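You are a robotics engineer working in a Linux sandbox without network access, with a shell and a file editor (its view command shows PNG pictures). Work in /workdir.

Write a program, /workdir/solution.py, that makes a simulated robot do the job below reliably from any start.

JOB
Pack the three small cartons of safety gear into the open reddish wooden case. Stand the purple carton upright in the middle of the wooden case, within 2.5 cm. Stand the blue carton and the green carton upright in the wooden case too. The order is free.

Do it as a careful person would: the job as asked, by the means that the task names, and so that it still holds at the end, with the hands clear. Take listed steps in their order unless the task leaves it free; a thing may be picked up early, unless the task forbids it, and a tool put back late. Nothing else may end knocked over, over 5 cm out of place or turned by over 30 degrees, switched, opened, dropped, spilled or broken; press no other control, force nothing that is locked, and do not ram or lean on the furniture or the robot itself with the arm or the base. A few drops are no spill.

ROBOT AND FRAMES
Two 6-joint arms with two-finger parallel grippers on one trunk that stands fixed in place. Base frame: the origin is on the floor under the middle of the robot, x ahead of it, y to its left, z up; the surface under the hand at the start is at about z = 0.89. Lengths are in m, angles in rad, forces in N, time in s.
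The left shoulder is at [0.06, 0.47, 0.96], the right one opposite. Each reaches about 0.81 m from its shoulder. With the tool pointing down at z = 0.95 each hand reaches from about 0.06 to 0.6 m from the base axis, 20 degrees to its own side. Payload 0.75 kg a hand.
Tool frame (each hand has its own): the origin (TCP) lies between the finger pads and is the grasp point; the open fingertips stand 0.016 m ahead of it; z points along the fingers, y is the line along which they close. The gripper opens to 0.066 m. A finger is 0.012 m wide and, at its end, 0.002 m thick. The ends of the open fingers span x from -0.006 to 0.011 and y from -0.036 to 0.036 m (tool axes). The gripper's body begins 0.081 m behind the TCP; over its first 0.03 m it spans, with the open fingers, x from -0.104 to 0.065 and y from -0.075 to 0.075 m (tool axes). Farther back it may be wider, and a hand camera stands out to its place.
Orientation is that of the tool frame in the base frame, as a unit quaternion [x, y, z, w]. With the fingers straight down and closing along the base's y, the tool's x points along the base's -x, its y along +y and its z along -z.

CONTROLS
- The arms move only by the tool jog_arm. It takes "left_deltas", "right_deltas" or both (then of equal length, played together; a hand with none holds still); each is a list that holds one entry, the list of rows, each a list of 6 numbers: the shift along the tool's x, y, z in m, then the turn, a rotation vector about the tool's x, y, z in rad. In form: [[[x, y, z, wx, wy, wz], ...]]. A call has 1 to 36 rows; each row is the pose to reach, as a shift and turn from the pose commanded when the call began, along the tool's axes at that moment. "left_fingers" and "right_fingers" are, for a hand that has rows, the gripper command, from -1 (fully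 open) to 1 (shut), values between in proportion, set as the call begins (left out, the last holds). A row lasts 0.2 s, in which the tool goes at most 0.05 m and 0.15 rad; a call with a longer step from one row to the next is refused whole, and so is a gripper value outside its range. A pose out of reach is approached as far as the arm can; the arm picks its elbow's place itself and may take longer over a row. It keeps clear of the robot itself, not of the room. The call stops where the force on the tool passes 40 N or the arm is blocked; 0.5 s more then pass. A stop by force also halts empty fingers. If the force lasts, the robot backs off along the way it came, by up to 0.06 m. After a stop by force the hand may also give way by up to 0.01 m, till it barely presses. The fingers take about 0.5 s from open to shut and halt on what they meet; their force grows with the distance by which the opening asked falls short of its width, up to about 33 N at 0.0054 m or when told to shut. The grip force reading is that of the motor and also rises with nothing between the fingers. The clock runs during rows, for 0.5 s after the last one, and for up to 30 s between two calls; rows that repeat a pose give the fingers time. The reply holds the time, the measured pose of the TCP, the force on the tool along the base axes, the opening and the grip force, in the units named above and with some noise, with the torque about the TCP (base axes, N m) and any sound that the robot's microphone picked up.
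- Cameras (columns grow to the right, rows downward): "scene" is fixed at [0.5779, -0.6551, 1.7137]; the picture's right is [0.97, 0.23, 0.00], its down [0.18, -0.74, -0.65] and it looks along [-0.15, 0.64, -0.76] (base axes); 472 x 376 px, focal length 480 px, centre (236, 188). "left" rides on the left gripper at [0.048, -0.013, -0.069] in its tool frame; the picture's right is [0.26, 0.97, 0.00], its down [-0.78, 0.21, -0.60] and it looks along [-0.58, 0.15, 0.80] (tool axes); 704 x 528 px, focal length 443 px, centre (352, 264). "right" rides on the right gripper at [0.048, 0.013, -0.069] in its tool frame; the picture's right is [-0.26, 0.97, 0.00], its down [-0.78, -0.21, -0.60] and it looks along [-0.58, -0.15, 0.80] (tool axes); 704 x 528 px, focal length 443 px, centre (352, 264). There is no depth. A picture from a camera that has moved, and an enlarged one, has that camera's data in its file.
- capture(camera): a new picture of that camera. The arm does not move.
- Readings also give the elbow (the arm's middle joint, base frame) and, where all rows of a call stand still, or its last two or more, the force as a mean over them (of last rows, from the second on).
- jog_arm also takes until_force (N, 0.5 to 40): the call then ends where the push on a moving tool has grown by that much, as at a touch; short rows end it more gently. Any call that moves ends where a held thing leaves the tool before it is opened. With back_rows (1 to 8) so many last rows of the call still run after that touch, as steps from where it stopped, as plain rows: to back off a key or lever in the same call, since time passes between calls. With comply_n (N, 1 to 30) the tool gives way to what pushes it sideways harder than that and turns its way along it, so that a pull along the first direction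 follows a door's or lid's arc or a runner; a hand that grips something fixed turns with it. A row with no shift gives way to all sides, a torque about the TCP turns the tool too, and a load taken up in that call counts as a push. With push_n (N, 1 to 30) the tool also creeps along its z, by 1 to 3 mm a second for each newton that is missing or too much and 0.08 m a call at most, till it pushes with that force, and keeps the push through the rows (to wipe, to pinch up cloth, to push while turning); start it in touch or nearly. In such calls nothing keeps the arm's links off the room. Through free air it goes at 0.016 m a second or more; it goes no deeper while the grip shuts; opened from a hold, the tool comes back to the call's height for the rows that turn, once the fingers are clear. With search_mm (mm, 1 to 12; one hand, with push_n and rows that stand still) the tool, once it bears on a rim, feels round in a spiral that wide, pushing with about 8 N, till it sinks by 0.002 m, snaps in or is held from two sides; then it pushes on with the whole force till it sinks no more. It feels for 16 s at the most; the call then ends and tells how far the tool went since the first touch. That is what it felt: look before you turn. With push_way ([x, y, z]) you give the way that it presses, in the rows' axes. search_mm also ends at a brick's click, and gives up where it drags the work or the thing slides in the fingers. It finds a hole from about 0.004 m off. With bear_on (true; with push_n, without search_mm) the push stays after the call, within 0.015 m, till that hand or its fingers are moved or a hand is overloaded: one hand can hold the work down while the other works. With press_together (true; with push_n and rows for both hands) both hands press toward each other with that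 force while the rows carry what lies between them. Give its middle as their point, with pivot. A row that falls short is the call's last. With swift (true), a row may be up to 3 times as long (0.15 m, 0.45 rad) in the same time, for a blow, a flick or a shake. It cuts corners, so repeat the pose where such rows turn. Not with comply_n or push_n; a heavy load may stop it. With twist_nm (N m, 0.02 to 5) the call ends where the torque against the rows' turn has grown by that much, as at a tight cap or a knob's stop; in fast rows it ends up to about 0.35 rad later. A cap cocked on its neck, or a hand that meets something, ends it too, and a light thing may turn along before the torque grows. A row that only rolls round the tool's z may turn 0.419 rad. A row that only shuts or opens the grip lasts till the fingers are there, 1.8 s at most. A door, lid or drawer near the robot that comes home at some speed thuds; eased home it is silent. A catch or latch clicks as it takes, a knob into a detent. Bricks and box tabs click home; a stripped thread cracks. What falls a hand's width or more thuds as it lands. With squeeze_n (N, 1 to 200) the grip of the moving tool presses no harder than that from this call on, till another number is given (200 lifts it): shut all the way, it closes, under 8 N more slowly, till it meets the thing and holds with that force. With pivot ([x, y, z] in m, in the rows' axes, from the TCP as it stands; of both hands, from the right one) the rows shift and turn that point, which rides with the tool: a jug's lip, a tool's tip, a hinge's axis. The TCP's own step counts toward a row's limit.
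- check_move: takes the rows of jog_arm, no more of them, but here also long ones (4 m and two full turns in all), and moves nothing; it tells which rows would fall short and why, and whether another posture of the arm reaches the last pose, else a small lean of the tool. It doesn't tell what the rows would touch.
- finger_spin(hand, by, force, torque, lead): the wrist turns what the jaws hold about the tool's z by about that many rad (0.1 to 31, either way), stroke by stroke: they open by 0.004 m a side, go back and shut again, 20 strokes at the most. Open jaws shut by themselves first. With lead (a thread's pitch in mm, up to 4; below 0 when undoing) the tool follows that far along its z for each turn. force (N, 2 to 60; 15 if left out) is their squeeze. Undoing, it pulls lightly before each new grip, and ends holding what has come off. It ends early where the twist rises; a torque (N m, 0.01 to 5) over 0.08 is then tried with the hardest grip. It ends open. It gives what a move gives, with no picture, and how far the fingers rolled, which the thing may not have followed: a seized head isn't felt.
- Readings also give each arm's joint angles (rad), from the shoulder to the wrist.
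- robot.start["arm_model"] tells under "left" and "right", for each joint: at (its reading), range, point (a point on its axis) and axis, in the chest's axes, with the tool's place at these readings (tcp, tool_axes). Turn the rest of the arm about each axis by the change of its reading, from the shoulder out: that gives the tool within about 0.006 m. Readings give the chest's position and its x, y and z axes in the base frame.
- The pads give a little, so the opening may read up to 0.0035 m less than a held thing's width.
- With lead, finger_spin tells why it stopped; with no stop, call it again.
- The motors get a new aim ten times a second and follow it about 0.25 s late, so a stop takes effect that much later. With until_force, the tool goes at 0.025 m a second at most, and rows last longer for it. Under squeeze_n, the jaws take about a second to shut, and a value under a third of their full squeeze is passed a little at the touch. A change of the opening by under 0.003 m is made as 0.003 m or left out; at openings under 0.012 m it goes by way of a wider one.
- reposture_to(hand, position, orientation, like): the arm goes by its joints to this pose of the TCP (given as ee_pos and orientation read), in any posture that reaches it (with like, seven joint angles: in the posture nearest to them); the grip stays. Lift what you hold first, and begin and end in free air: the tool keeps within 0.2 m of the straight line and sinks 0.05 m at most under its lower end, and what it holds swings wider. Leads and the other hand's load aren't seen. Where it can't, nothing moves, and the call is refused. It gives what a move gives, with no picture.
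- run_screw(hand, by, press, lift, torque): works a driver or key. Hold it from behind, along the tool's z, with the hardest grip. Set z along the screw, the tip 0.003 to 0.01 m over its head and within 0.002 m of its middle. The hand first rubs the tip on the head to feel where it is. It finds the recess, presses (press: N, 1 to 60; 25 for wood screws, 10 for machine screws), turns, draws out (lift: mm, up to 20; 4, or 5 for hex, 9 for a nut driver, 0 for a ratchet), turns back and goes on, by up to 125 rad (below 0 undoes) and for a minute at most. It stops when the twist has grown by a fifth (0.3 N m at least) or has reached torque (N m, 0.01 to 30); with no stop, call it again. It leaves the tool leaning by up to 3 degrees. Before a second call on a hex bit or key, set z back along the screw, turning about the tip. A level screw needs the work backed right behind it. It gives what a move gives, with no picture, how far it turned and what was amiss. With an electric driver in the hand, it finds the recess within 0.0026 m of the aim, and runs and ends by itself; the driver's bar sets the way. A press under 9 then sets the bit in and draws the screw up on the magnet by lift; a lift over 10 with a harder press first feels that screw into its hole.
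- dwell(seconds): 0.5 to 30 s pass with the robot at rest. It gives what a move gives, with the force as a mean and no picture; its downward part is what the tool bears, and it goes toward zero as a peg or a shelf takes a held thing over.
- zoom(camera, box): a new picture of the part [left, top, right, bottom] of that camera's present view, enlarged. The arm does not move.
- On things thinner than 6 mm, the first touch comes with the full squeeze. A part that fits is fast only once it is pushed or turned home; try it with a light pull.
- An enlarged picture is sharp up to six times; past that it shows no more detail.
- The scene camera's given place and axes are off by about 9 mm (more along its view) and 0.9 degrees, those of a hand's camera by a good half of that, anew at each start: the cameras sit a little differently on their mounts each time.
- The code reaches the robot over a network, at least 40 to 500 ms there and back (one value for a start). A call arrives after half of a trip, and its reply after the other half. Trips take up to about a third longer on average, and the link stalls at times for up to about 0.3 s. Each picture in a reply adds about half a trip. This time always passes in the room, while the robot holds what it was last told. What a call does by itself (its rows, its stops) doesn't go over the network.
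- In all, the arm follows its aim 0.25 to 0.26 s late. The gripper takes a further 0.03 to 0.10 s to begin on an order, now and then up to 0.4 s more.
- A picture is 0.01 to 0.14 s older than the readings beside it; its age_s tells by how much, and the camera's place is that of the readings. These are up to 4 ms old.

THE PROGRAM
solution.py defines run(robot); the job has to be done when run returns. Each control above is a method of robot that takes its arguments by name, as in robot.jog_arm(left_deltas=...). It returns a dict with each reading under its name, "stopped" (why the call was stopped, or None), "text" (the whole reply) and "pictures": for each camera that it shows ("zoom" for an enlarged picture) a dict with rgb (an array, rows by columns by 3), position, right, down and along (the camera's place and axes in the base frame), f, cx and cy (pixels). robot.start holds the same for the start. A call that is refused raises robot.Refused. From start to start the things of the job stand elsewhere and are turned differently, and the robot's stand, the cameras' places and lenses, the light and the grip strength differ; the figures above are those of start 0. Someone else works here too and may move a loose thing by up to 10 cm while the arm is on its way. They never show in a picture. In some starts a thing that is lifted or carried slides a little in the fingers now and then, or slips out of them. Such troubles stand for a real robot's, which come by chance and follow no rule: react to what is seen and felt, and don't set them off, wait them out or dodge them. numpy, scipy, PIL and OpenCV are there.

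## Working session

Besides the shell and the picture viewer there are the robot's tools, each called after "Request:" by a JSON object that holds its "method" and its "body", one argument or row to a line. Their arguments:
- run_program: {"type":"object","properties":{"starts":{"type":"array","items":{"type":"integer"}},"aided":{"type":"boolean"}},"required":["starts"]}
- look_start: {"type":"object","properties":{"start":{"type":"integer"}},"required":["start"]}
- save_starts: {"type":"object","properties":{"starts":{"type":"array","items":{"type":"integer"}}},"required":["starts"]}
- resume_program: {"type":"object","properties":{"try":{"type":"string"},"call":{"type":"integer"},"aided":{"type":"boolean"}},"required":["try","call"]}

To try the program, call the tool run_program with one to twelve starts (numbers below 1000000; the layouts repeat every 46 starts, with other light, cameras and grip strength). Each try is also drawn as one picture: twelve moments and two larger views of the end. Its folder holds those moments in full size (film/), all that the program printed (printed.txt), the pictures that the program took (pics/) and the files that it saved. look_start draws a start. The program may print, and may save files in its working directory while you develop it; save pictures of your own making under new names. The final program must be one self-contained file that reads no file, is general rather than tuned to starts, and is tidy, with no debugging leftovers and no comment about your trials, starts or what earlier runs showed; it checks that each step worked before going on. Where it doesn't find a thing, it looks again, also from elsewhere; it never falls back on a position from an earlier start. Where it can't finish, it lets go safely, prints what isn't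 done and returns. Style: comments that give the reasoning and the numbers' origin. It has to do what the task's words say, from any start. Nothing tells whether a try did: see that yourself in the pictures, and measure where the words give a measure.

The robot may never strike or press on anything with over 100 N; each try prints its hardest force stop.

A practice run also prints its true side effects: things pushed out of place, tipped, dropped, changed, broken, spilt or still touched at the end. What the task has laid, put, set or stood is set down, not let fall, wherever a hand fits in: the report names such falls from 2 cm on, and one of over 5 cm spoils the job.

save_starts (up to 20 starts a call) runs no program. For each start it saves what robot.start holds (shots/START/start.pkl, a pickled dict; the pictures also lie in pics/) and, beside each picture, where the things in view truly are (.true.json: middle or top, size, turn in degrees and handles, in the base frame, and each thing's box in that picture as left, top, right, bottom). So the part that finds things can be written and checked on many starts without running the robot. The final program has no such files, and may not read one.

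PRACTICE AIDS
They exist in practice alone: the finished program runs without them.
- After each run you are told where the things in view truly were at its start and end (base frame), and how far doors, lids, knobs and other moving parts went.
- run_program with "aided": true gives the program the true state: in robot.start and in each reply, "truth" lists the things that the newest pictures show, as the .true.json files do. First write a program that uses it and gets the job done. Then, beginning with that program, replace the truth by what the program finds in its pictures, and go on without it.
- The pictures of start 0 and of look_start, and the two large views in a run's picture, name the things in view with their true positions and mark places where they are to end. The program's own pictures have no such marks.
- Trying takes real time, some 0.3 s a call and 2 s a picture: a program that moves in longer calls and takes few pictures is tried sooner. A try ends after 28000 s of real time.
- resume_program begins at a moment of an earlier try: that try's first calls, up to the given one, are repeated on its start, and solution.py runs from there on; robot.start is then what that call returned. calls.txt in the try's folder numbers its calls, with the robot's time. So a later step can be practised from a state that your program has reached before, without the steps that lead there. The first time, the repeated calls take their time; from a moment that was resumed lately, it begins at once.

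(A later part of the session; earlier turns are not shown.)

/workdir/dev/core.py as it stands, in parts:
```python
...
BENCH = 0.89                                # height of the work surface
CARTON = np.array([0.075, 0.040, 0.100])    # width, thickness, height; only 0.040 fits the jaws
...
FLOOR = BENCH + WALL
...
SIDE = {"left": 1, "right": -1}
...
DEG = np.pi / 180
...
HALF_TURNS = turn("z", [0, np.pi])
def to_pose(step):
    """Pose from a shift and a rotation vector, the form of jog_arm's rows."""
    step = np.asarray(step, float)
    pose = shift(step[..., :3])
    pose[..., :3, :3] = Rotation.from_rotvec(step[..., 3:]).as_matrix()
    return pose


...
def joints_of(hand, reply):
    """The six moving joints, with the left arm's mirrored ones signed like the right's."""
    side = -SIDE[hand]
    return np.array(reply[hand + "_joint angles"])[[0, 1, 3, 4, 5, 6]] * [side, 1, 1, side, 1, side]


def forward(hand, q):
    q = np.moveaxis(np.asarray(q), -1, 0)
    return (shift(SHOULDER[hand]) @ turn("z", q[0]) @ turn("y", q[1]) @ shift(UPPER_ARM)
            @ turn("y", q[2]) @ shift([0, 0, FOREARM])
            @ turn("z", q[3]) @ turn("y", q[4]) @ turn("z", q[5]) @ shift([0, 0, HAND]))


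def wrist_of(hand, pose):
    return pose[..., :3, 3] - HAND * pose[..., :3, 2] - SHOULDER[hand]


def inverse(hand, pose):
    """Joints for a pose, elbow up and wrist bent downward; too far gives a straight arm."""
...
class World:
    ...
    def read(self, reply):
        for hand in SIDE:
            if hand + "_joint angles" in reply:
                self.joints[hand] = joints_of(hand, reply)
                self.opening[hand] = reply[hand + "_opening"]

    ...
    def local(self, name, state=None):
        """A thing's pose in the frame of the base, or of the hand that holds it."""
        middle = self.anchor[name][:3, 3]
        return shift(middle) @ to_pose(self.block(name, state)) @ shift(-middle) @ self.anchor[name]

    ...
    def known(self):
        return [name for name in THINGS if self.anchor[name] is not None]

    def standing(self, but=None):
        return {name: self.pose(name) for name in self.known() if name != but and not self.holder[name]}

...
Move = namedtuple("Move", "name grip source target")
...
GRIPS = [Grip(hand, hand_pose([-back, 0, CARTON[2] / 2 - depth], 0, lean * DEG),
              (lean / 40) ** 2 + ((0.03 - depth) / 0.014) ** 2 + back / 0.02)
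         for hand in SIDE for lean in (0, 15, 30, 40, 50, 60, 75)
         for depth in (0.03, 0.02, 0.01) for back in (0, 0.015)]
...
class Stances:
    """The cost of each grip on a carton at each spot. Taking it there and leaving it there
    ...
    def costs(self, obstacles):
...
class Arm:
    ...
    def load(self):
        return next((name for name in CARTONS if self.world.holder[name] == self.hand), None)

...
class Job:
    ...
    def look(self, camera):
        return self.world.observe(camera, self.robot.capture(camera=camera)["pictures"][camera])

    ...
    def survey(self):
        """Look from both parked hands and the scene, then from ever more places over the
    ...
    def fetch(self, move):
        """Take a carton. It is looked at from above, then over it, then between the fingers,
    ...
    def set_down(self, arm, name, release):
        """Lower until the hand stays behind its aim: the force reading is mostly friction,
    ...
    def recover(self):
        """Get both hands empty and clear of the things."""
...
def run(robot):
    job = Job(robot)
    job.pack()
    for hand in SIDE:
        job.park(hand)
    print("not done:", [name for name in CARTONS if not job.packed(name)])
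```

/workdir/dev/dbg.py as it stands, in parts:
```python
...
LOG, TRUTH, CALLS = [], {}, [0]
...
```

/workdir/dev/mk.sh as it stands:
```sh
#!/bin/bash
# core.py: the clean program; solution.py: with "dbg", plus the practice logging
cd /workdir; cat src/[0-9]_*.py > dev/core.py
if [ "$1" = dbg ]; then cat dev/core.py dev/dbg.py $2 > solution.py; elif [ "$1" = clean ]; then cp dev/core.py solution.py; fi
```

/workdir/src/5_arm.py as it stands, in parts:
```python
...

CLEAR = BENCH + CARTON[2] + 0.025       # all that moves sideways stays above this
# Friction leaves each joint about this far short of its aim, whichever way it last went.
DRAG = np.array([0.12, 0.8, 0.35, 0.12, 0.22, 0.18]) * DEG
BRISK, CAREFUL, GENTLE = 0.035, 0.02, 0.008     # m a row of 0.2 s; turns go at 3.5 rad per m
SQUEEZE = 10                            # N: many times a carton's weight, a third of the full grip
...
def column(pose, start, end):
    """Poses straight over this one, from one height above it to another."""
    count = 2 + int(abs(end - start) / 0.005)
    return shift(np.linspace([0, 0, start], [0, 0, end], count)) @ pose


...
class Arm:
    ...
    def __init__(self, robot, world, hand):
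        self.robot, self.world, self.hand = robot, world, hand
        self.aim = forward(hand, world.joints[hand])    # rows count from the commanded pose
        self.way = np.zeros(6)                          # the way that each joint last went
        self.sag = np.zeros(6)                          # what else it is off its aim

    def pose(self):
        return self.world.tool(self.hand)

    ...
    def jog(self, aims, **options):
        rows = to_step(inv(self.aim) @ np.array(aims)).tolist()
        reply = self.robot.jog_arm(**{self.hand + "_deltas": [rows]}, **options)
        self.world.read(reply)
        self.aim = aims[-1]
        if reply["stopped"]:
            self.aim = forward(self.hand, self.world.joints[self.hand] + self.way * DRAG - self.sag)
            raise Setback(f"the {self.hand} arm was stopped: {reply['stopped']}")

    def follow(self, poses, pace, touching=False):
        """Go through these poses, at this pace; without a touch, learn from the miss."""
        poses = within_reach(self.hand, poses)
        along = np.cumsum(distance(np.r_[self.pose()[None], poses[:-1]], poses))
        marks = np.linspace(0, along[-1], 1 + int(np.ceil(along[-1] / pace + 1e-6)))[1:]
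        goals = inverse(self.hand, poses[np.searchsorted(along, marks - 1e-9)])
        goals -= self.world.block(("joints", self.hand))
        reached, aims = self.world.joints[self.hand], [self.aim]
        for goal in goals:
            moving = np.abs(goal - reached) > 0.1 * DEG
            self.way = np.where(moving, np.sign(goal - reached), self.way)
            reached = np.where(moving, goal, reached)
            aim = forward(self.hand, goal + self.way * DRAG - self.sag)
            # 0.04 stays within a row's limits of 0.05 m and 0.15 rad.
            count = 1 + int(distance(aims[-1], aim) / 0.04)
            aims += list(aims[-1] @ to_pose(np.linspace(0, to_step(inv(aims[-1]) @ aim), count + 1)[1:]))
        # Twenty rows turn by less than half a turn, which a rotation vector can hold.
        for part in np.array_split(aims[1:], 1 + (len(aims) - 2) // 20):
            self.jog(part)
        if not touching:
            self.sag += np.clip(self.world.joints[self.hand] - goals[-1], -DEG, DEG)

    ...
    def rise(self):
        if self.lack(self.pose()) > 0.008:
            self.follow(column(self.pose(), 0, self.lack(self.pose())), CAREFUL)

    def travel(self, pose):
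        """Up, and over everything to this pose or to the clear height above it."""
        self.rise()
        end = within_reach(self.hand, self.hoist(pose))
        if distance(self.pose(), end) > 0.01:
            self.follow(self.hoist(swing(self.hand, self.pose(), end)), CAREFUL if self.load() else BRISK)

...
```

View /workdir/dev/a.png

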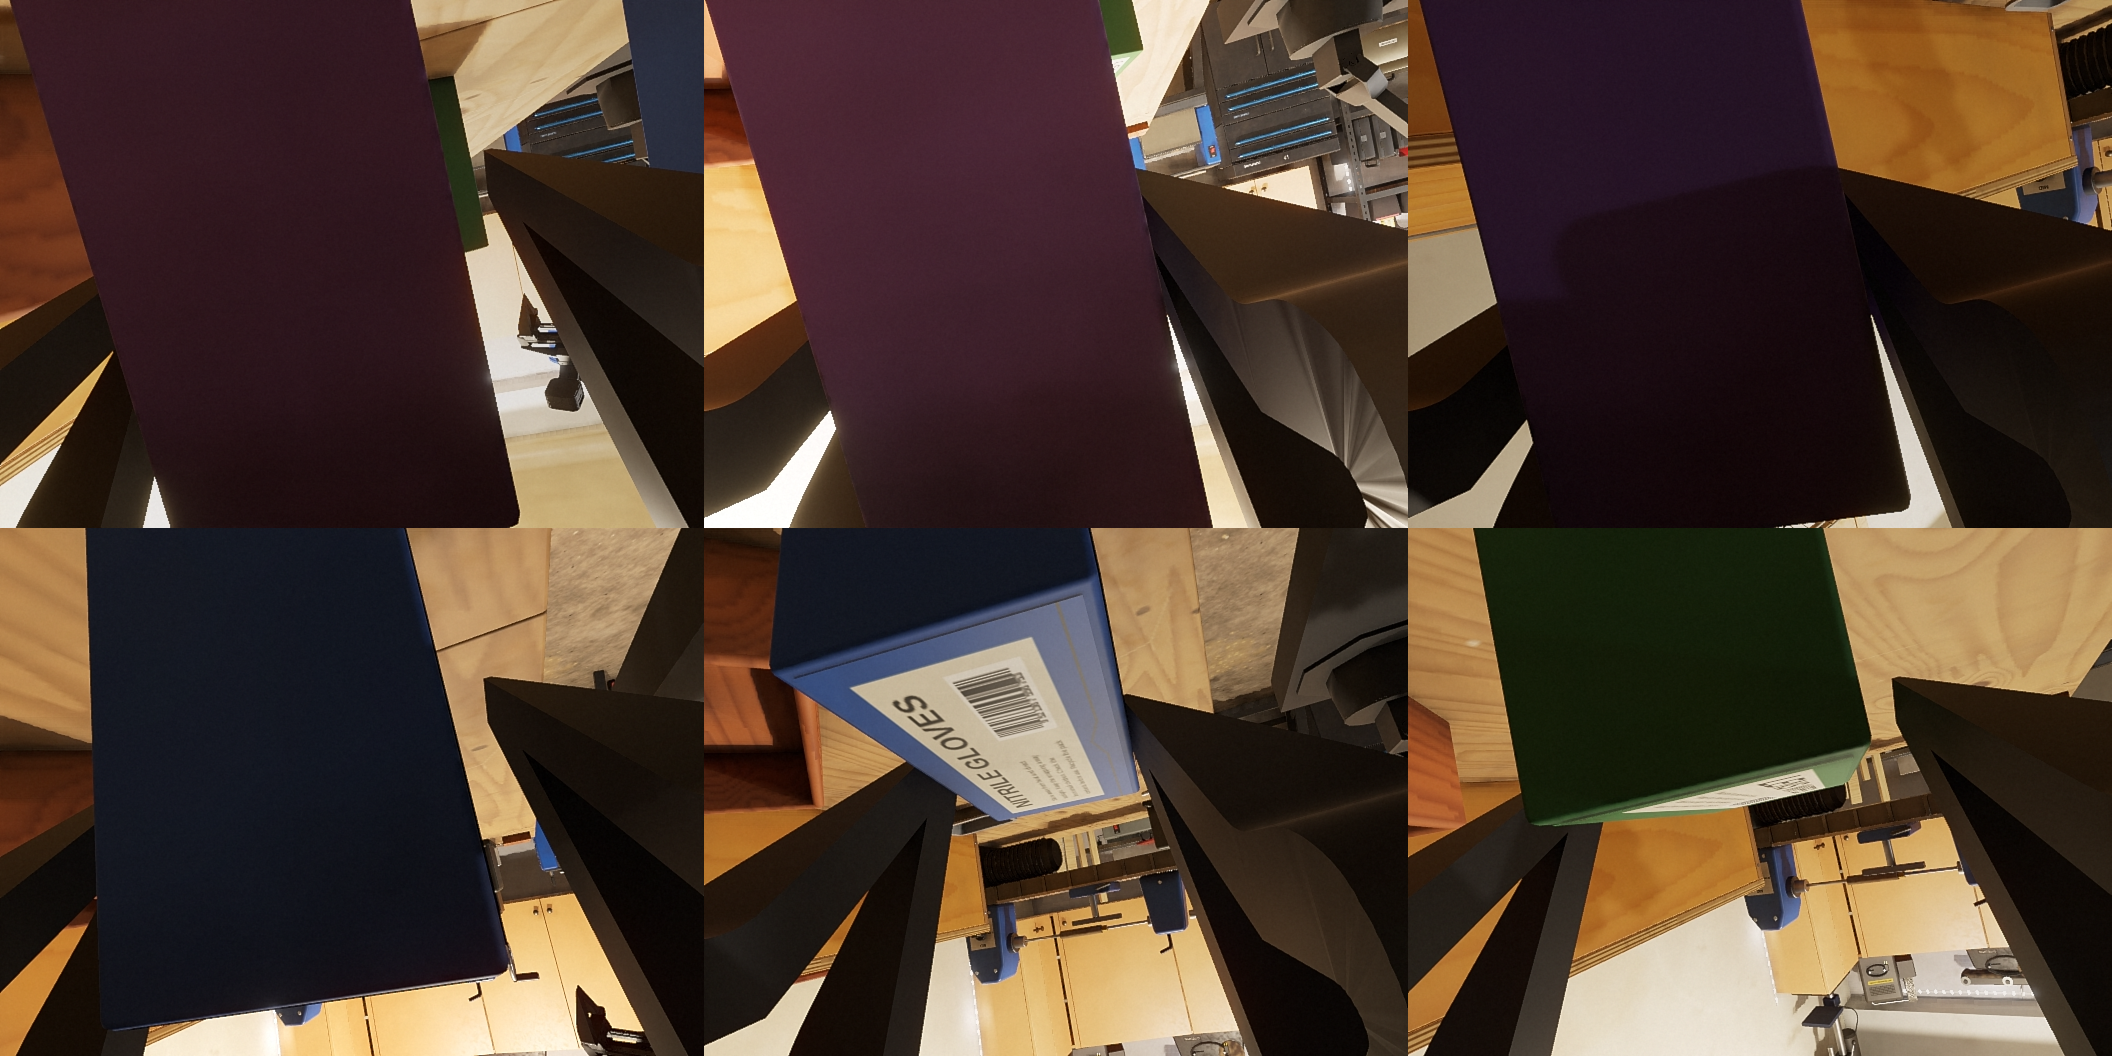

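```bash
cd /workdir; cat > dev/lag.py <<'E'
import sys,pickle;sys.path.insert(0,'dev')
from core import *
np.set_printoptions(precision=2,suppress=True,linewidth=190)
def rd(h,r): return forward(h,joints_of(h,r))
def data(f,h):
    L=pickle.load(open(f,'rb'));r=L[0][2];aim=rd(h,r);q0=joints_of(h,r);out=[];nst=0
    for k,(n,a,r) in enumerate(L):
        if n!='jog_arm' or h+'_deltas' not in a: continue
        aims=aim@to_pose(np.array(a[h+'_deltas'][0]));qc=inverse(h,np.r_[aim[None],aims]);q=joints_of(h,r)
        aim=aims[-1]
        if r['stopped']: aim=rd(h,r);q0=q;nst+=1;continue
        d=np.diff(qc,axis=0);way=np.zeros(6);run=np.zeros(6)
        for j in range(6):
            for x in d[::-1,j]:
                if way[j]==0 and abs(x)>1e-4: way[j]=np.sign(x)
                if x*way[j]<-1e-4: break
                run[j]+=x
        out.append(dict(k=k,q=q,lag=(q-qc[-1])/DEG,run=run/DEG,moved=(q-q0)/DEG,last=d[-1]/DEG,nst=nst,held=r[h+'_opening']<.045,F=r[h+'_ft_force']));q0=q
    return out
if __name__=='__main__':
  for x in data(sys.argv[1],sys.argv[2]):
    if np.abs(x['run']).max()>0:
        P=forward(sys.argv[2],x['q']);w=wrist_of(sys.argv[2],P)
        print(x['k'],x['nst'],'H' if x['held'] else ' ','out %.2f'%norm(w[:2]),'| sh run %6.1f mv %6.1f last %5.2f lag %5.2f | el run %6.1f mv %6.1f lag %5.2f | wp run %6.1f mv %6.1f lag %5.2f'%(x['run'][1],x['moved'][1],x['last'][1],x['lag'][1],x['run'][2],x['moved'][2],x['lag'][2],x['run'][4],x['moved'][4],x['lag'][4]),x['lag'][[0,3,5]])
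E
python dev/lag.py runs/007_start0/log.pkl right | head -90
```

```text
3 0   out 0.16 | sh run  -33.1 mv  -32.5 last -3.36 lag  0.60 | el run   21.5 mv   21.1 lag -0.42 | wp run    4.8 mv  -10.6 lag -0.43 [-0.15  0.16 -0.1 ]
4 0   out 0.16 | sh run    0.0 mv   -0.1 last  0.00 lag  0.49 | el run    0.0 mv    0.2 lag -0.24 | wp run   -0.0 mv    0.1 lag -0.38 [-0.49  0.44 -0.28]
8 0   out 0.43 | sh run   52.1 mv   50.9 last  6.49 lag -0.65 | el run  -37.6 mv  -36.8 lag  0.52 | wp run    5.6 mv    4.1 lag  0.10 [-0.65  0.43  0.13]
9 0   out 0.43 | sh run    0.0 mv    0.3 last  0.00 lag -0.37 | el run    0.0 mv   -0.4 lag  0.12 | wp run    0.0 mv    0.0 lag  0.10 [-0.54  0.43 -0.22]
12 0   out 0.42 | sh run    3.6 mv    1.7 last  1.01 lag -0.41 | el run   19.3 mv   18.3 lag -0.88 | wp run  -16.4 mv  -15.9 lag  0.61 [ 0.15 -0.59  0.46]
15 0   out 0.42 | sh run   -0.0 mv    0.1 last  0.00 lag -0.36 | el run    0.0 mv    0.2 lag -0.65 | wp run   -0.0 mv   -0.1 lag  0.55 [ 0.03 -0.19  0.23]
16 0   out 0.42 | sh run   -1.9 mv    0.0 last -1.87 lag  1.51 | el run    1.1 mv    1.0 lag -0.74 | wp run   -0.5 mv   -0.6 lag  0.38 [ 0.16 -0.31  0.19]
17 0   out 0.42 | sh run    7.2 mv    5.1 last  0.47 lag -0.56 | el run    6.1 mv    6.4 lag -0.37 | wp run   -4.7 mv   -5.0 lag  0.08 [0.11 0.14 0.03]
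20 0 H out 0.42 | sh run   -9.8 mv   -7.7 last -0.60 lag  1.85 | el run  -13.4 mv  -12.8 lag  0.25 | wp run    9.5 mv    9.6 lag  0.24 [ 0.11  0.14 -0.26]
22 0 H out 0.55 | sh run   34.1 mv   32.6 last  3.79 lag  0.32 | el run  -54.9 mv  -55.8 lag -0.61 | wp run    1.7 mv  -32.7 lag  0.69 [-0.18  0.34 -0.19]
26 0 H out 0.55 | sh run   -2.4 mv    0.2 last -0.62 lag  2.90 | el run   -1.5 mv   -2.1 lag -1.27 | wp run    5.9 mv    5.7 lag  0.47 [-0.16  0.12 -0.16]
30 0 H out 0.55 | sh run   -1.0 mv   -0.8 last  0.00 lag  3.06 | el run    1.3 mv    1.2 lag -1.37 | wp run   -1.0 mv   -0.4 lag  0.93 [-0.14  0.11 -0.04]
34 0 H out 0.55 | sh run    2.2 mv    0.1 last  2.21 lag  0.90 | el run   -1.3 mv   -1.3 lag -1.34 | wp run   -1.1 mv   -0.4 lag  1.61 [-0.24  0.5  -0.13]
35 0 H out 0.55 | sh run    0.6 mv    0.1 last  0.56 lag  0.46 | el run    1.4 mv    1.0 lag -1.68 | wp run   -0.7 mv   -1.3 lag  0.97 [-0.06 -0.08  0.35]
36 0 H out 0.55 | sh run    0.4 mv    0.9 last  0.44 lag  0.94 | el run   -1.1 mv   -1.0 lag -1.65 | wp run    1.1 mv    1.2 lag  1.10 [ 0.25 -0.1   0.39]
37 0 H out 0.56 | sh run    1.8 mv   -0.3 last  0.09 lag  0.99 | el run   18.2 mv   18.9 lag -0.98 | wp run  -17.6 mv  -18.0 lag  0.71 [ 0.04 -0.52  0.51]
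39 0 H out 0.56 | sh run    0.4 mv    0.0 last  0.43 lag  0.56 | el run   -0.6 mv    0.0 lag -0.34 | wp run   -0.5 mv   -0.3 lag  0.91 [ 0.15 -0.58  0.48]
40 0 H out 0.56 | sh run    0.4 mv    0.1 last  0.43 lag  0.18 | el run   -0.3 mv   -0.4 lag -0.43 | wp run   -0.2 mv   -0.3 lag  0.83 [ 0.15 -0.35  0.33]
41 0 H out 0.56 | sh run    0.4 mv    0.3 last  0.37 lag  0.15 | el run    0.1 mv    0.0 lag -0.52 | wp run    0.1 mv   -0.1 lag  0.63 [ 0.14 -0.17  0.22]
42 0 H out 0.56 | sh run    0.1 mv    0.2 last  0.11 lag  0.22 | el run    1.1 mv    0.4 lag -1.27 | wp run   -0.2 mv   -0.1 lag  0.73 [ 0.14 -0.65  0.82]
43 0 H out 0.56 | sh run    0.4 mv    0.2 last  0.00 lag  0.06 | el run    1.7 mv    1.3 lag -1.65 | wp run   -2.1 mv   -2.3 lag  0.53 [ 0.14 -1.26  1.31]
45 0   out 0.56 | sh run    0.1 mv    0.3 last  0.09 lag  3.00 | el run  -10.2 mv  -10.2 lag -1.14 | wp run   10.3 mv   10.7 lag  0.94 [ 0.14 -0.11 -0.02]
46 0   out 0.56 | sh run    2.1 mv    0.1 last  2.05 lag  1.06 | el run   -2.8 mv   -2.3 lag -0.65 | wp run    2.5 mv    2.1 lag  0.53 [ 0.08  0.18 -0.02]
47 0   out 0.53 | sh run   -7.5 mv   -4.8 last -0.79 lag  3.76 | el run   -7.5 mv   -9.4 lag -2.51 | wp run   40.7 mv   41.3 lag  1.18 [ 0.07  0.43 -0.14]
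50 0   out 0.32 | sh run  -48.6 mv  -50.8 last -4.57 lag  1.57 | el run   68.7 mv   70.5 lag -0.65 | wp run    6.3 mv   -3.0 lag -0.40 [-0.22  0.36  0.11]
54 0   out 0.31 | sh run    3.4 mv    0.4 last  0.90 lag -0.37 | el run   13.0 mv   12.6 lag -0.74 | wp run  -25.0 mv  -24.2 lag  0.49 [ 0.15 -0.78  0.18]
57 0   out 0.31 | sh run   -0.0 mv    0.1 last  0.00 lag -0.26 | el run    0.0 mv    0.2 lag -0.57 | wp run   -0.0 mv   -0.3 lag  0.20 [ 0.15 -0.27  0.01]
58 0   out 0.31 | sh run    0.9 mv    0.8 last  0.91 lag -0.37 | el run   -1.9 mv   -0.9 lag  0.45 | wp run    0.7 mv    0.4 lag -0.14 [ 0.06  0.01 -0.43]
59 0   out 0.32 | sh run    0.4 mv    0.3 last  0.43 lag -0.51 | el run   -0.5 mv   -0.6 lag  0.31 | wp run    0.2 mv    0.3 lag -0.04 [-0.03  0.01 -0.1 ]
60 0   out 0.32 | sh run    5.7 mv    5.5 last  0.46 lag -0.68 | el run   10.2 mv    9.5 lag -0.38 | wp run  -11.6 mv  -11.5 lag  0.07 [ 0.   -0.17  0.28]
62 0 H out 0.32 | sh run   -0.0 mv    0.1 last  0.00 lag -0.56 | el run    0.0 mv    0.1 lag -0.26 | wp run    0.0 mv   -0.2 lag -0.16 [ 0.   -0.12  0.11]
63 0 H out 0.32 | sh run   -8.6 mv   -6.8 last -0.31 lag  1.25 | el run  -17.8 mv  -17.0 lag  0.53 | wp run   18.9 mv   18.9 lag -0.16 [ 0.    0.23 -0.37]
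65 0 H out 0.32 | sh run    0.1 mv   -0.2 last  0.06 lag  1.30 | el run   -8.2 mv   -8.2 lag  0.50 | wp run    7.0 mv    6.8 lag -0.34 [ 0.   -0.12 -0.25]
66 0 H out 0.50 | sh run   45.4 mv   44.4 last  7.41 lag  0.28 | el run  -64.5 mv  -65.6 lag -0.59 | wp run   14.5 mv   11.8 lag  0.63 [-0.4   0.53 -0.64]
70 0 H out 0.50 | sh run   -2.2 mv    0.3 last -2.16 lag  2.73 | el run    1.7 mv   -0.8 lag -3.07 | wp run   -1.3 mv    0.1 lag  1.98 [-0.34  0.46 -0.17]
71 0 H out 0.53 | sh run   -5.1 mv    1.4 last -0.19 lag  2.64 | el run   15.8 mv   17.9 lag -0.90 | wp run  -17.9 mv  -19.2 lag  0.74 [-0.16 -0.15  0.36]
73 0 H out 0.53 | sh run   -0.5 mv   -0.5 last -0.48 lag  2.61 | el run    2.3 mv    2.2 lag -1.01 | wp run   -1.8 mv   -1.7 lag  0.87 [ 0.23 -0.2   0.17]
74 0 H out 0.53 | sh run   -0.1 mv   -0.7 last -0.00 lag  2.03 | el run    2.6 mv    2.5 lag -1.05 | wp run   -2.5 mv   -2.6 lag  0.77 [0.09 0.11 0.3 ]
75 0   out 0.53 | sh run   -0.0 mv    0.0 last  0.00 lag  2.03 | el run    0.0 mv    0.1 lag -0.99 | wp run   -0.0 mv    0.0 lag  0.77 [0.09 0.11 0.3 ]
76 0   out 0.53 | sh run    1.6 mv    0.1 last  0.30 lag  0.59 | el run   -6.3 mv   -5.0 lag  0.34 | wp run    5.4 mv    4.6 lag -0.08 [ 0.12  0.25 -0.42]
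77 0   out 0.52 | sh run    0.1 mv    0.2 last  0.05 lag  2.88 | el run   -9.5 mv  -12.0 lag -2.14 | wp run   27.7 mv   29.1 lag  1.34 [0.18 0.17 0.09]
80 0   out 0.49 | sh run   -9.6 mv  -10.1 last -1.50 lag  2.37 | el run   16.6 mv   17.6 lag -1.12 | wp run   -5.3 mv   -6.0 lag  0.65 [-0.08 -0.3   0.36]
81 0   out 0.49 | sh run    0.0 mv   -0.2 last  0.00 lag  2.20 | el run   -0.0 mv    0.3 lag -0.83 | wp run    0.0 mv   -0.2 lag  0.42 [ 0.15 -0.3   0.3 ]
84 0   out 0.46 | sh run   -4.5 mv   -4.7 last -0.09 lag  2.05 | el run   25.7 mv   25.9 lag -0.61 | wp run  -47.6 mv  -47.5 lag  0.52 [ 0.27 -0.95  0.33]
87 0   out 0.46 | sh run   -0.0 mv   -0.1 last  0.00 lag  1.93 | el run    0.0 mv    0.3 lag -0.33 | wp run   -0.0 mv   -0.4 lag  0.12 [ 0.16 -0.38  0.21]
88 0   out 0.46 | sh run    4.4 mv    2.1 last  0.29 lag -0.33 | el run    5.7 mv    5.3 lag -0.68 | wp run   -7.3 mv   -7.0 lag  0.47 [-0.01 -1.12  0.91]
90 0   out 0.46 | sh run    0.8 mv    0.8 last  0.82 lag -0.35 | el run    0.0 mv    0.3 lag -0.45 | wp run    0.0 mv   -0.4 lag  0.07 [-0.12 -0.6   0.48]
91 0 H out 0.46 | sh run   -0.0 mv    0.1 last  0.00 lag -0.29 | el run   -0.0 mv    0.1 lag -0.33 | wp run    0.0 mv    0.1 lag  0.18 [-0.   -0.6   0.77]
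93 1   out 0.47 | sh run   -0.0 mv    0.0 last  0.00 lag  0.00 | el run    0.0 mv    0.0 lag -0.00 | wp run   -0.0 mv    0.0 lag  0.00 [0.   0.06 0.  ]
94 1   out 0.15 | sh run  -60.2 mv  -60.1 last -4.69 lag  0.05 | el run   47.4 mv   48.2 lag  0.83 | wp run   35.0 mv   34.4 lag -0.64 [-1.44  1.91 -1.51]
95 1   out 0.15 | sh run    0.0 mv   -0.2 last  0.00 lag -0.12 | el run    0.0 mv    0.3 lag  1.11 | wp run    0.0 mv    0.2 lag -0.41 [-1.9   1.91 -1.79]
99 1   out 0.53 | sh run   80.0 mv   79.0 last  7.24 lag -1.21 | el run  -82.7 mv  -82.6 lag  1.23 | wp run   20.9 mv   11.6 lag -0.91 [-0.21  0.32 -0.32]
100 1   out 0.53 | sh run   -0.0 mv    0.3 last  0.00 lag -0.86 | el run    0.0 mv   -0.7 lag  0.54 | wp run   -0.0 mv    0.3 lag -0.57 [-0.21  0.2  -0.26]
103 1   out 0.52 | sh run   -9.9 mv   -6.9 last -0.54 lag  2.12 | el run   30.9 mv   29.4 lag -1.00 | wp run  -48.9 mv  -48.0 lag  0.35 [ 0.12 -0.47  0.34]
106 1   out 0.52 | sh run    0.0 mv   -0.1 last  0.00 lag  2.01 | el run   -0.0 mv    0.2 lag -0.83 | wp run    0.0 mv   -0.3 lag  0.06 [ 0.12 -0.19  0.22]
107 1   out 0.51 | sh run   -0.9 mv   -0.8 last -0.87 lag  2.07 | el run    2.5 mv    2.3 lag -1.06 | wp run   -2.6 mv   -2.2 lag  0.41 [ 0.16 -0.15  0.19]
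108 1   out 0.51 | sh run   -0.9 mv   -0.9 last -0.92 lag  2.13 | el run    1.0 mv    1.1 lag -0.92 | wp run   -0.1 mv   -0.2 lag  0.30 [ 0.2   0.31 -0.33]
109 1   out 0.51 | sh run    3.2 mv    0.3 last  0.23 lag -0.73 | el run    5.2 mv    5.8 lag -0.35 | wp run   -5.3 mv   -5.9 lag -0.26 [ 0.16 -0.1   0.12]
111 1   out 0.51 | sh run    1.0 mv    1.0 last  0.97 lag -0.73 | el run   -1.2 mv   -0.4 lag  0.44 | wp run    0.9 mv    0.5 lag -0.67 [ 0.09  0.11 -0.15]
112 1 H out 0.51 | sh run    0.0 mv    0.3 last  0.00 lag -0.38 | el run    0.0 mv   -0.5 lag -0.08 | wp run   -0.0 mv    0.7 lag  0.08 [0.09 0.28 0.19]
114 2   out 0.51 | sh run   -0.0 mv    0.0 last  0.00 lag  0.00 | el run    0.0 mv    0.0 lag -0.00 | wp run   -0.0 mv    0.0 lag  0.00 [-0.11 -0.   -0.  ]
115 2   out 0.14 | sh run  -72.9 mv  -73.2 last -4.23 lag -0.27 | el run   56.6 mv   57.2 lag  0.59 | wp run   34.3 mv   32.9 lag  0.14 [-1.68  1.9  -1.69]
116 2   out 0.14 | sh run   -0.0 mv   -0.1 last  0.00 lag -0.38 | el run    0.0 mv    0.0 lag  0.59 | wp run    0.0 mv    0.2 lag  0.36 [-1.86  1.79 -1.46]
120 2   out 0.52 | sh run   80.0 mv   79.3 last  7.19 lag -1.05 | el run  -82.5 mv  -82.1 lag  0.96 | wp run   20.4 mv    9.6 lag -0.59 [-0.5   0.41 -0.1 ]
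121 2   out 0.52 | sh run    0.0 mv    0.3 last  0.00 lag -0.76 | el run   -0.0 mv   -0.7 lag  0.27 | wp run    0.0 mv    0.3 lag -0.31 [-0.38  0.3  -0.04]
124 2   out 0.52 | sh run   -7.3 mv   -4.9 last -0.14 lag  1.67 | el run   28.9 mv   28.2 lag -0.46 | wp run  -48.9 mv  -48.1 lag  0.51 [ 0.23 -0.75  0.65]
127 2   out 0.52 | sh run    0.8 mv    0.0 last  0.76 lag  0.90 | el run   -3.5 mv   -1.9 lag  1.05 | wp run    2.7 mv    1.4 lag -0.80 [ 0.23 -0.01 -0.05]
128 2   out 0.54 | sh run    7.8 mv    6.1 last  2.22 lag -0.82 | el run  -10.5 mv  -11.1 lag  0.48 | wp run   17.7 mv   17.9 lag -0.54 [-0.03 -0.21  0.37]
131 2   out 0.15 | sh run  -80.7 mv  -80.2 last -4.54 lag -0.28 | el run   67.1 mv   67.9 lag  1.31 | wp run   23.0 mv   18.6 lag -0.41 [-2.32  2.34 -2.64]
132 2   out 0.15 | sh run   -0.0 mv   -0.1 last  0.00 lag -0.34 | el run    0.0 mv    0.0 lag  1.31 | wp run    0.0 mv    0.3 lag -0.06 [-2.43  2.05 -2.24]
136 2   out 0.52 | sh run   79.9 mv   78.8 last  7.10 lag -1.46 | el run  -82.3 mv  -81.9 lag  1.73 | wp run   20.6 mv    9.8 lag -1.02 [-0.36  0.23 -0.24]
137 2   out 0.52 | sh run    0.0 mv    0.2 last  0.00 lag -1.29 | el run   -0.0 mv   -0.5 lag  1.27 | wp run    0.0 mv    0.2 lag -0.85 [-0.24  0.23 -0.13]
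140 2   out 0.52 | sh run   -7.5 mv   -4.3 last -0.23 lag  1.95 | el run   28.8 mv   26.3 lag -1.28 | wp run  -49.0 mv  -47.2 lag  0.94 [ 0.12 -0.94  0.71]
143 2   out 0.52 | sh run    1.5 mv    0.1 last  1.48 lag  0.58 | el run   -4.6 mv   -3.5 lag -0.15 | wp run    3.5 mv    2.6 lag  0.10 [-0.12  0.54 -0.37]
144 2   out 0.54 | sh run    6.2 mv    4.5 last  1.59 lag -1.07 | el run   -6.7 mv   -5.6 lag  0.92 | wp run   13.5 mv   12.7 lag -0.70 [ 0.06 -0.12 -0.15]
148 2   out 0.52 | sh run   -8.8 mv   -6.0 last -2.25 lag  1.70 | el run   13.0 mv   11.5 lag -0.56 | wp run  -17.8 mv  -16.7 lag  0.45 [-0.21  0.47 -0.39]
151 2   out 0.51 | sh run    0.0 mv   -0.1 last  0.00 lag  1.58 | el run   -0.0 mv    0.3 lag -0.27 | wp run    0.0 mv   -0.4 lag  0.05 [-0.09  0.07 -0.11]
152 2   out 0.51 | sh run   -0.9 mv   -0.9 last -0.90 lag  1.56 | el run    2.2 mv    2.3 lag -0.22 | wp run   -2.2 mv   -2.2 lag  0.03 [-0.32 -0.01  0.03]
153 2   out 0.51 | sh run   -0.1 mv   -0.1 last -0.11 lag  1.61 | el run   -1.0 mv   -0.4 lag  0.35 | wp run    0.8 mv    0.6 lag -0.19 [-0.14 -0.33  0.49]
154 2   out 0.51 | sh run    3.4 mv    0.8 last  0.25 lag -0.96 | el run    6.0 mv    5.6 lag -0.07 | wp run   -6.3 mv   -6.3 lag -0.15 [0.07 0.04 0.09]
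156 2   out 0.51 | sh run    0.9 mv    0.7 last  0.87 lag -1.14 | el run   -0.1 mv    0.3 lag  0.28 | wp run    0.6 mv    0.0 lag -0.72 [-0.05  0.12 -0.08]
157 2 H out 0.51 | sh run    0.0 mv    0.2 last  0.00 lag -0.96 | el run    0.0 mv    0.0 lag  0.28 | wp run   -0.0 mv    0.4 lag -0.32 [-0.05  0.24 -0.25]
159 3   out 0.51 | sh run    0.0 mv    0.0 last  0.00 lag -0.00 | el run   -0.0 mv    0.0 lag  0.00 | wp run    0.0 mv    0.1 lag  0.11 [-0.  0. -0.]
160 3   out 0.15 | sh run  -72.7 mv  -72.4 last -4.24 lag  0.24 | el run   58.3 mv   58.5 lag  0.18 | wp run   35.0 mv   34.1 lag  0.28 [-1.85  1.98 -1.37]
161 3   out 0.14 | sh run    0.0 mv   -0.3 last  0.00 lag -0.05 | el run    0.0 mv    0.1 lag  0.29 | wp run   -0.0 mv    0.1 lag  0.39 [-2.02  1.75 -1.48]
165 3   out 0.52 | sh run   79.5 mv   77.7 last  6.98 lag -1.90 | el run  -82.2 mv  -79.9 lag  2.58 | wp run   19.9 mv    7.4 lag -1.20 [-0.12  0.01 -0.27]
166 3   out 0.52 | sh run    0.0 mv    0.2 last  0.00 lag -1.67 | el run   -0.0 mv   -0.3 lag  2.23 | wp run    0.0 mv    0.2 lag -1.03 [-0.12  0.01 -0.27]
169 3   out 0.53 | sh run    2.0 mv   -1.4 last  2.03 lag -0.61 | el run   23.6 mv   20.7 lag -0.67 | wp run  -45.7 mv  -44.2 lag  0.50 [ 0.06 -0.7   0.25]
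172 3   out 0.53 | sh run   -0.0 mv    0.2 last  0.00 lag -0.38 | el run    0.0 mv    0.2 lag -0.49 | wp run    0.0 mv   -0.3 lag  0.21 [ 0.06 -0.3   0.08]
173 3   out 0.53 | sh run   -2.5 mv   -0.1 last -2.53 lag  2.03 | el run    2.0 mv    1.9 lag -0.65 | wp run   -2.0 mv   -2.0 lag  0.24 [ 0.02  0.05 -0.07]Exception ignored on flushing sys.stdout:
BrokenPipeError: [Errno 32] Broken pipe
```

```bash
cd /workdir; python - <<'E'
p='src/5_arm.py';s=open(p).read()
s=s.replace("CLEAR = BENCH + CARTON[2] + 0.025 ","CLEAR = FLOOR + CARTON[2] + 0.025 ")
s=s.replace('''        self.sag = np.zeros(6)                          # what else it is off its aim
''','''        self.sag = np.zeros(6)                          # what else it is off its aim
        self.lost = True                                # the aim is known only roughly
''')
s=s.replace('''            self.aim = forward(self.hand, self.world.joints[self.hand] + self.way * DRAG - self.sag)
''','''            self.aim, self.lost = forward(self.hand, self.world.joints[self.hand]), True
''')
s=s.replace('''    def follow(self''','''    def take_aim(self):
        """Command the present pose outright, so that the rows' origin is known exactly."""
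        side = -SIDE[self.hand]
        like = np.insert(self.world.joints[self.hand] * [side, 1, 1, side, 1, side], 2, 0)
        self.world.read(self.robot.reposture_to(
            hand=self.hand, position=self.aim[:3, 3].tolist(), like=like.tolist(),
            orientation=Rotation.from_matrix(self.aim[:3, :3]).as_quat().tolist()))
        self.lost = False

    def follow(self''')
s=s.replace('''        self.rise()
        end =''','''        self.rise()
        if self.lost:
            self.take_aim()
        end =''')
s=s.replace("goal + self.way * DRAG - self.sag)\n            # 0.04","goal + self.way * DRAG * [1, norm(wrist_of(self.hand, forward(self.hand, goal))[:2]) / 0.33, 1, 1, 1, 1] - self.sag)\n            # 0.04")
open(p,'w').write(s)
E
cat > dev/x1.py <<'E'


def _run(robot):
    global SQUEEZE
    job = Job(robot); job.survey(); W = job.world
    for name, top in (('purple', 16), ('blue', 23), ('green', 200)):
        for sq, pace in ((10, CAREFUL), (10, GENTLE), (14, CAREFUL), (top, CAREFUL)):
            try:
                job.recover()
                if len(W.known()) < 4: job.survey()
                if W.pose(name)[2, 2] < .9: break
                src = Stances(W.pose(name) @ HALF_TURNS, GRIPS); c = src.costs(W.standing(but=name)) + [g.cost * 2 if abs(g.pose[0, 2]) > .55 else 99 for g in GRIPS]
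                i, k = np.unravel_index(c.argmin(), c.shape); SQUEEZE = sq
                job.fetch(Move(name, GRIPS[k], src.spots[i], None)); arm = job.arms[GRIPS[k].hand]; spot = W.pose(name); spot[2, 3] = .94
                z0 = arm.pose()[2, 3]
                arm.follow(column(arm.pose(), 0, .03), pace); job.look(arm.hand); a = TRUTH[name]['centre'][2] - .94 - (arm.pose()[2, 3] - z0)
                arm.follow(column(arm.pose(), 0, .05), pace); job.look(arm.hand); b = TRUTH[name]['centre'][2] - .94 - (arm.pose()[2, 3] - z0)
                print('RESULT', name, sq, pace, 'slide %.0f %.0f' % (a * 1e3, b * 1e3), 'tilt', TRUTH[name]['tilt'], LOG[-2][2][arm.hand + '_grip_force'])
                job.set_down(arm, name, lambda: spot @ inv(W.local(name)))
            except Setback as e: print('RESULT', name, sq, pace, e)
E
bash dev/mk.sh dbg dev/x1.py; python -c "import solution"
```

```text
(no output)
```

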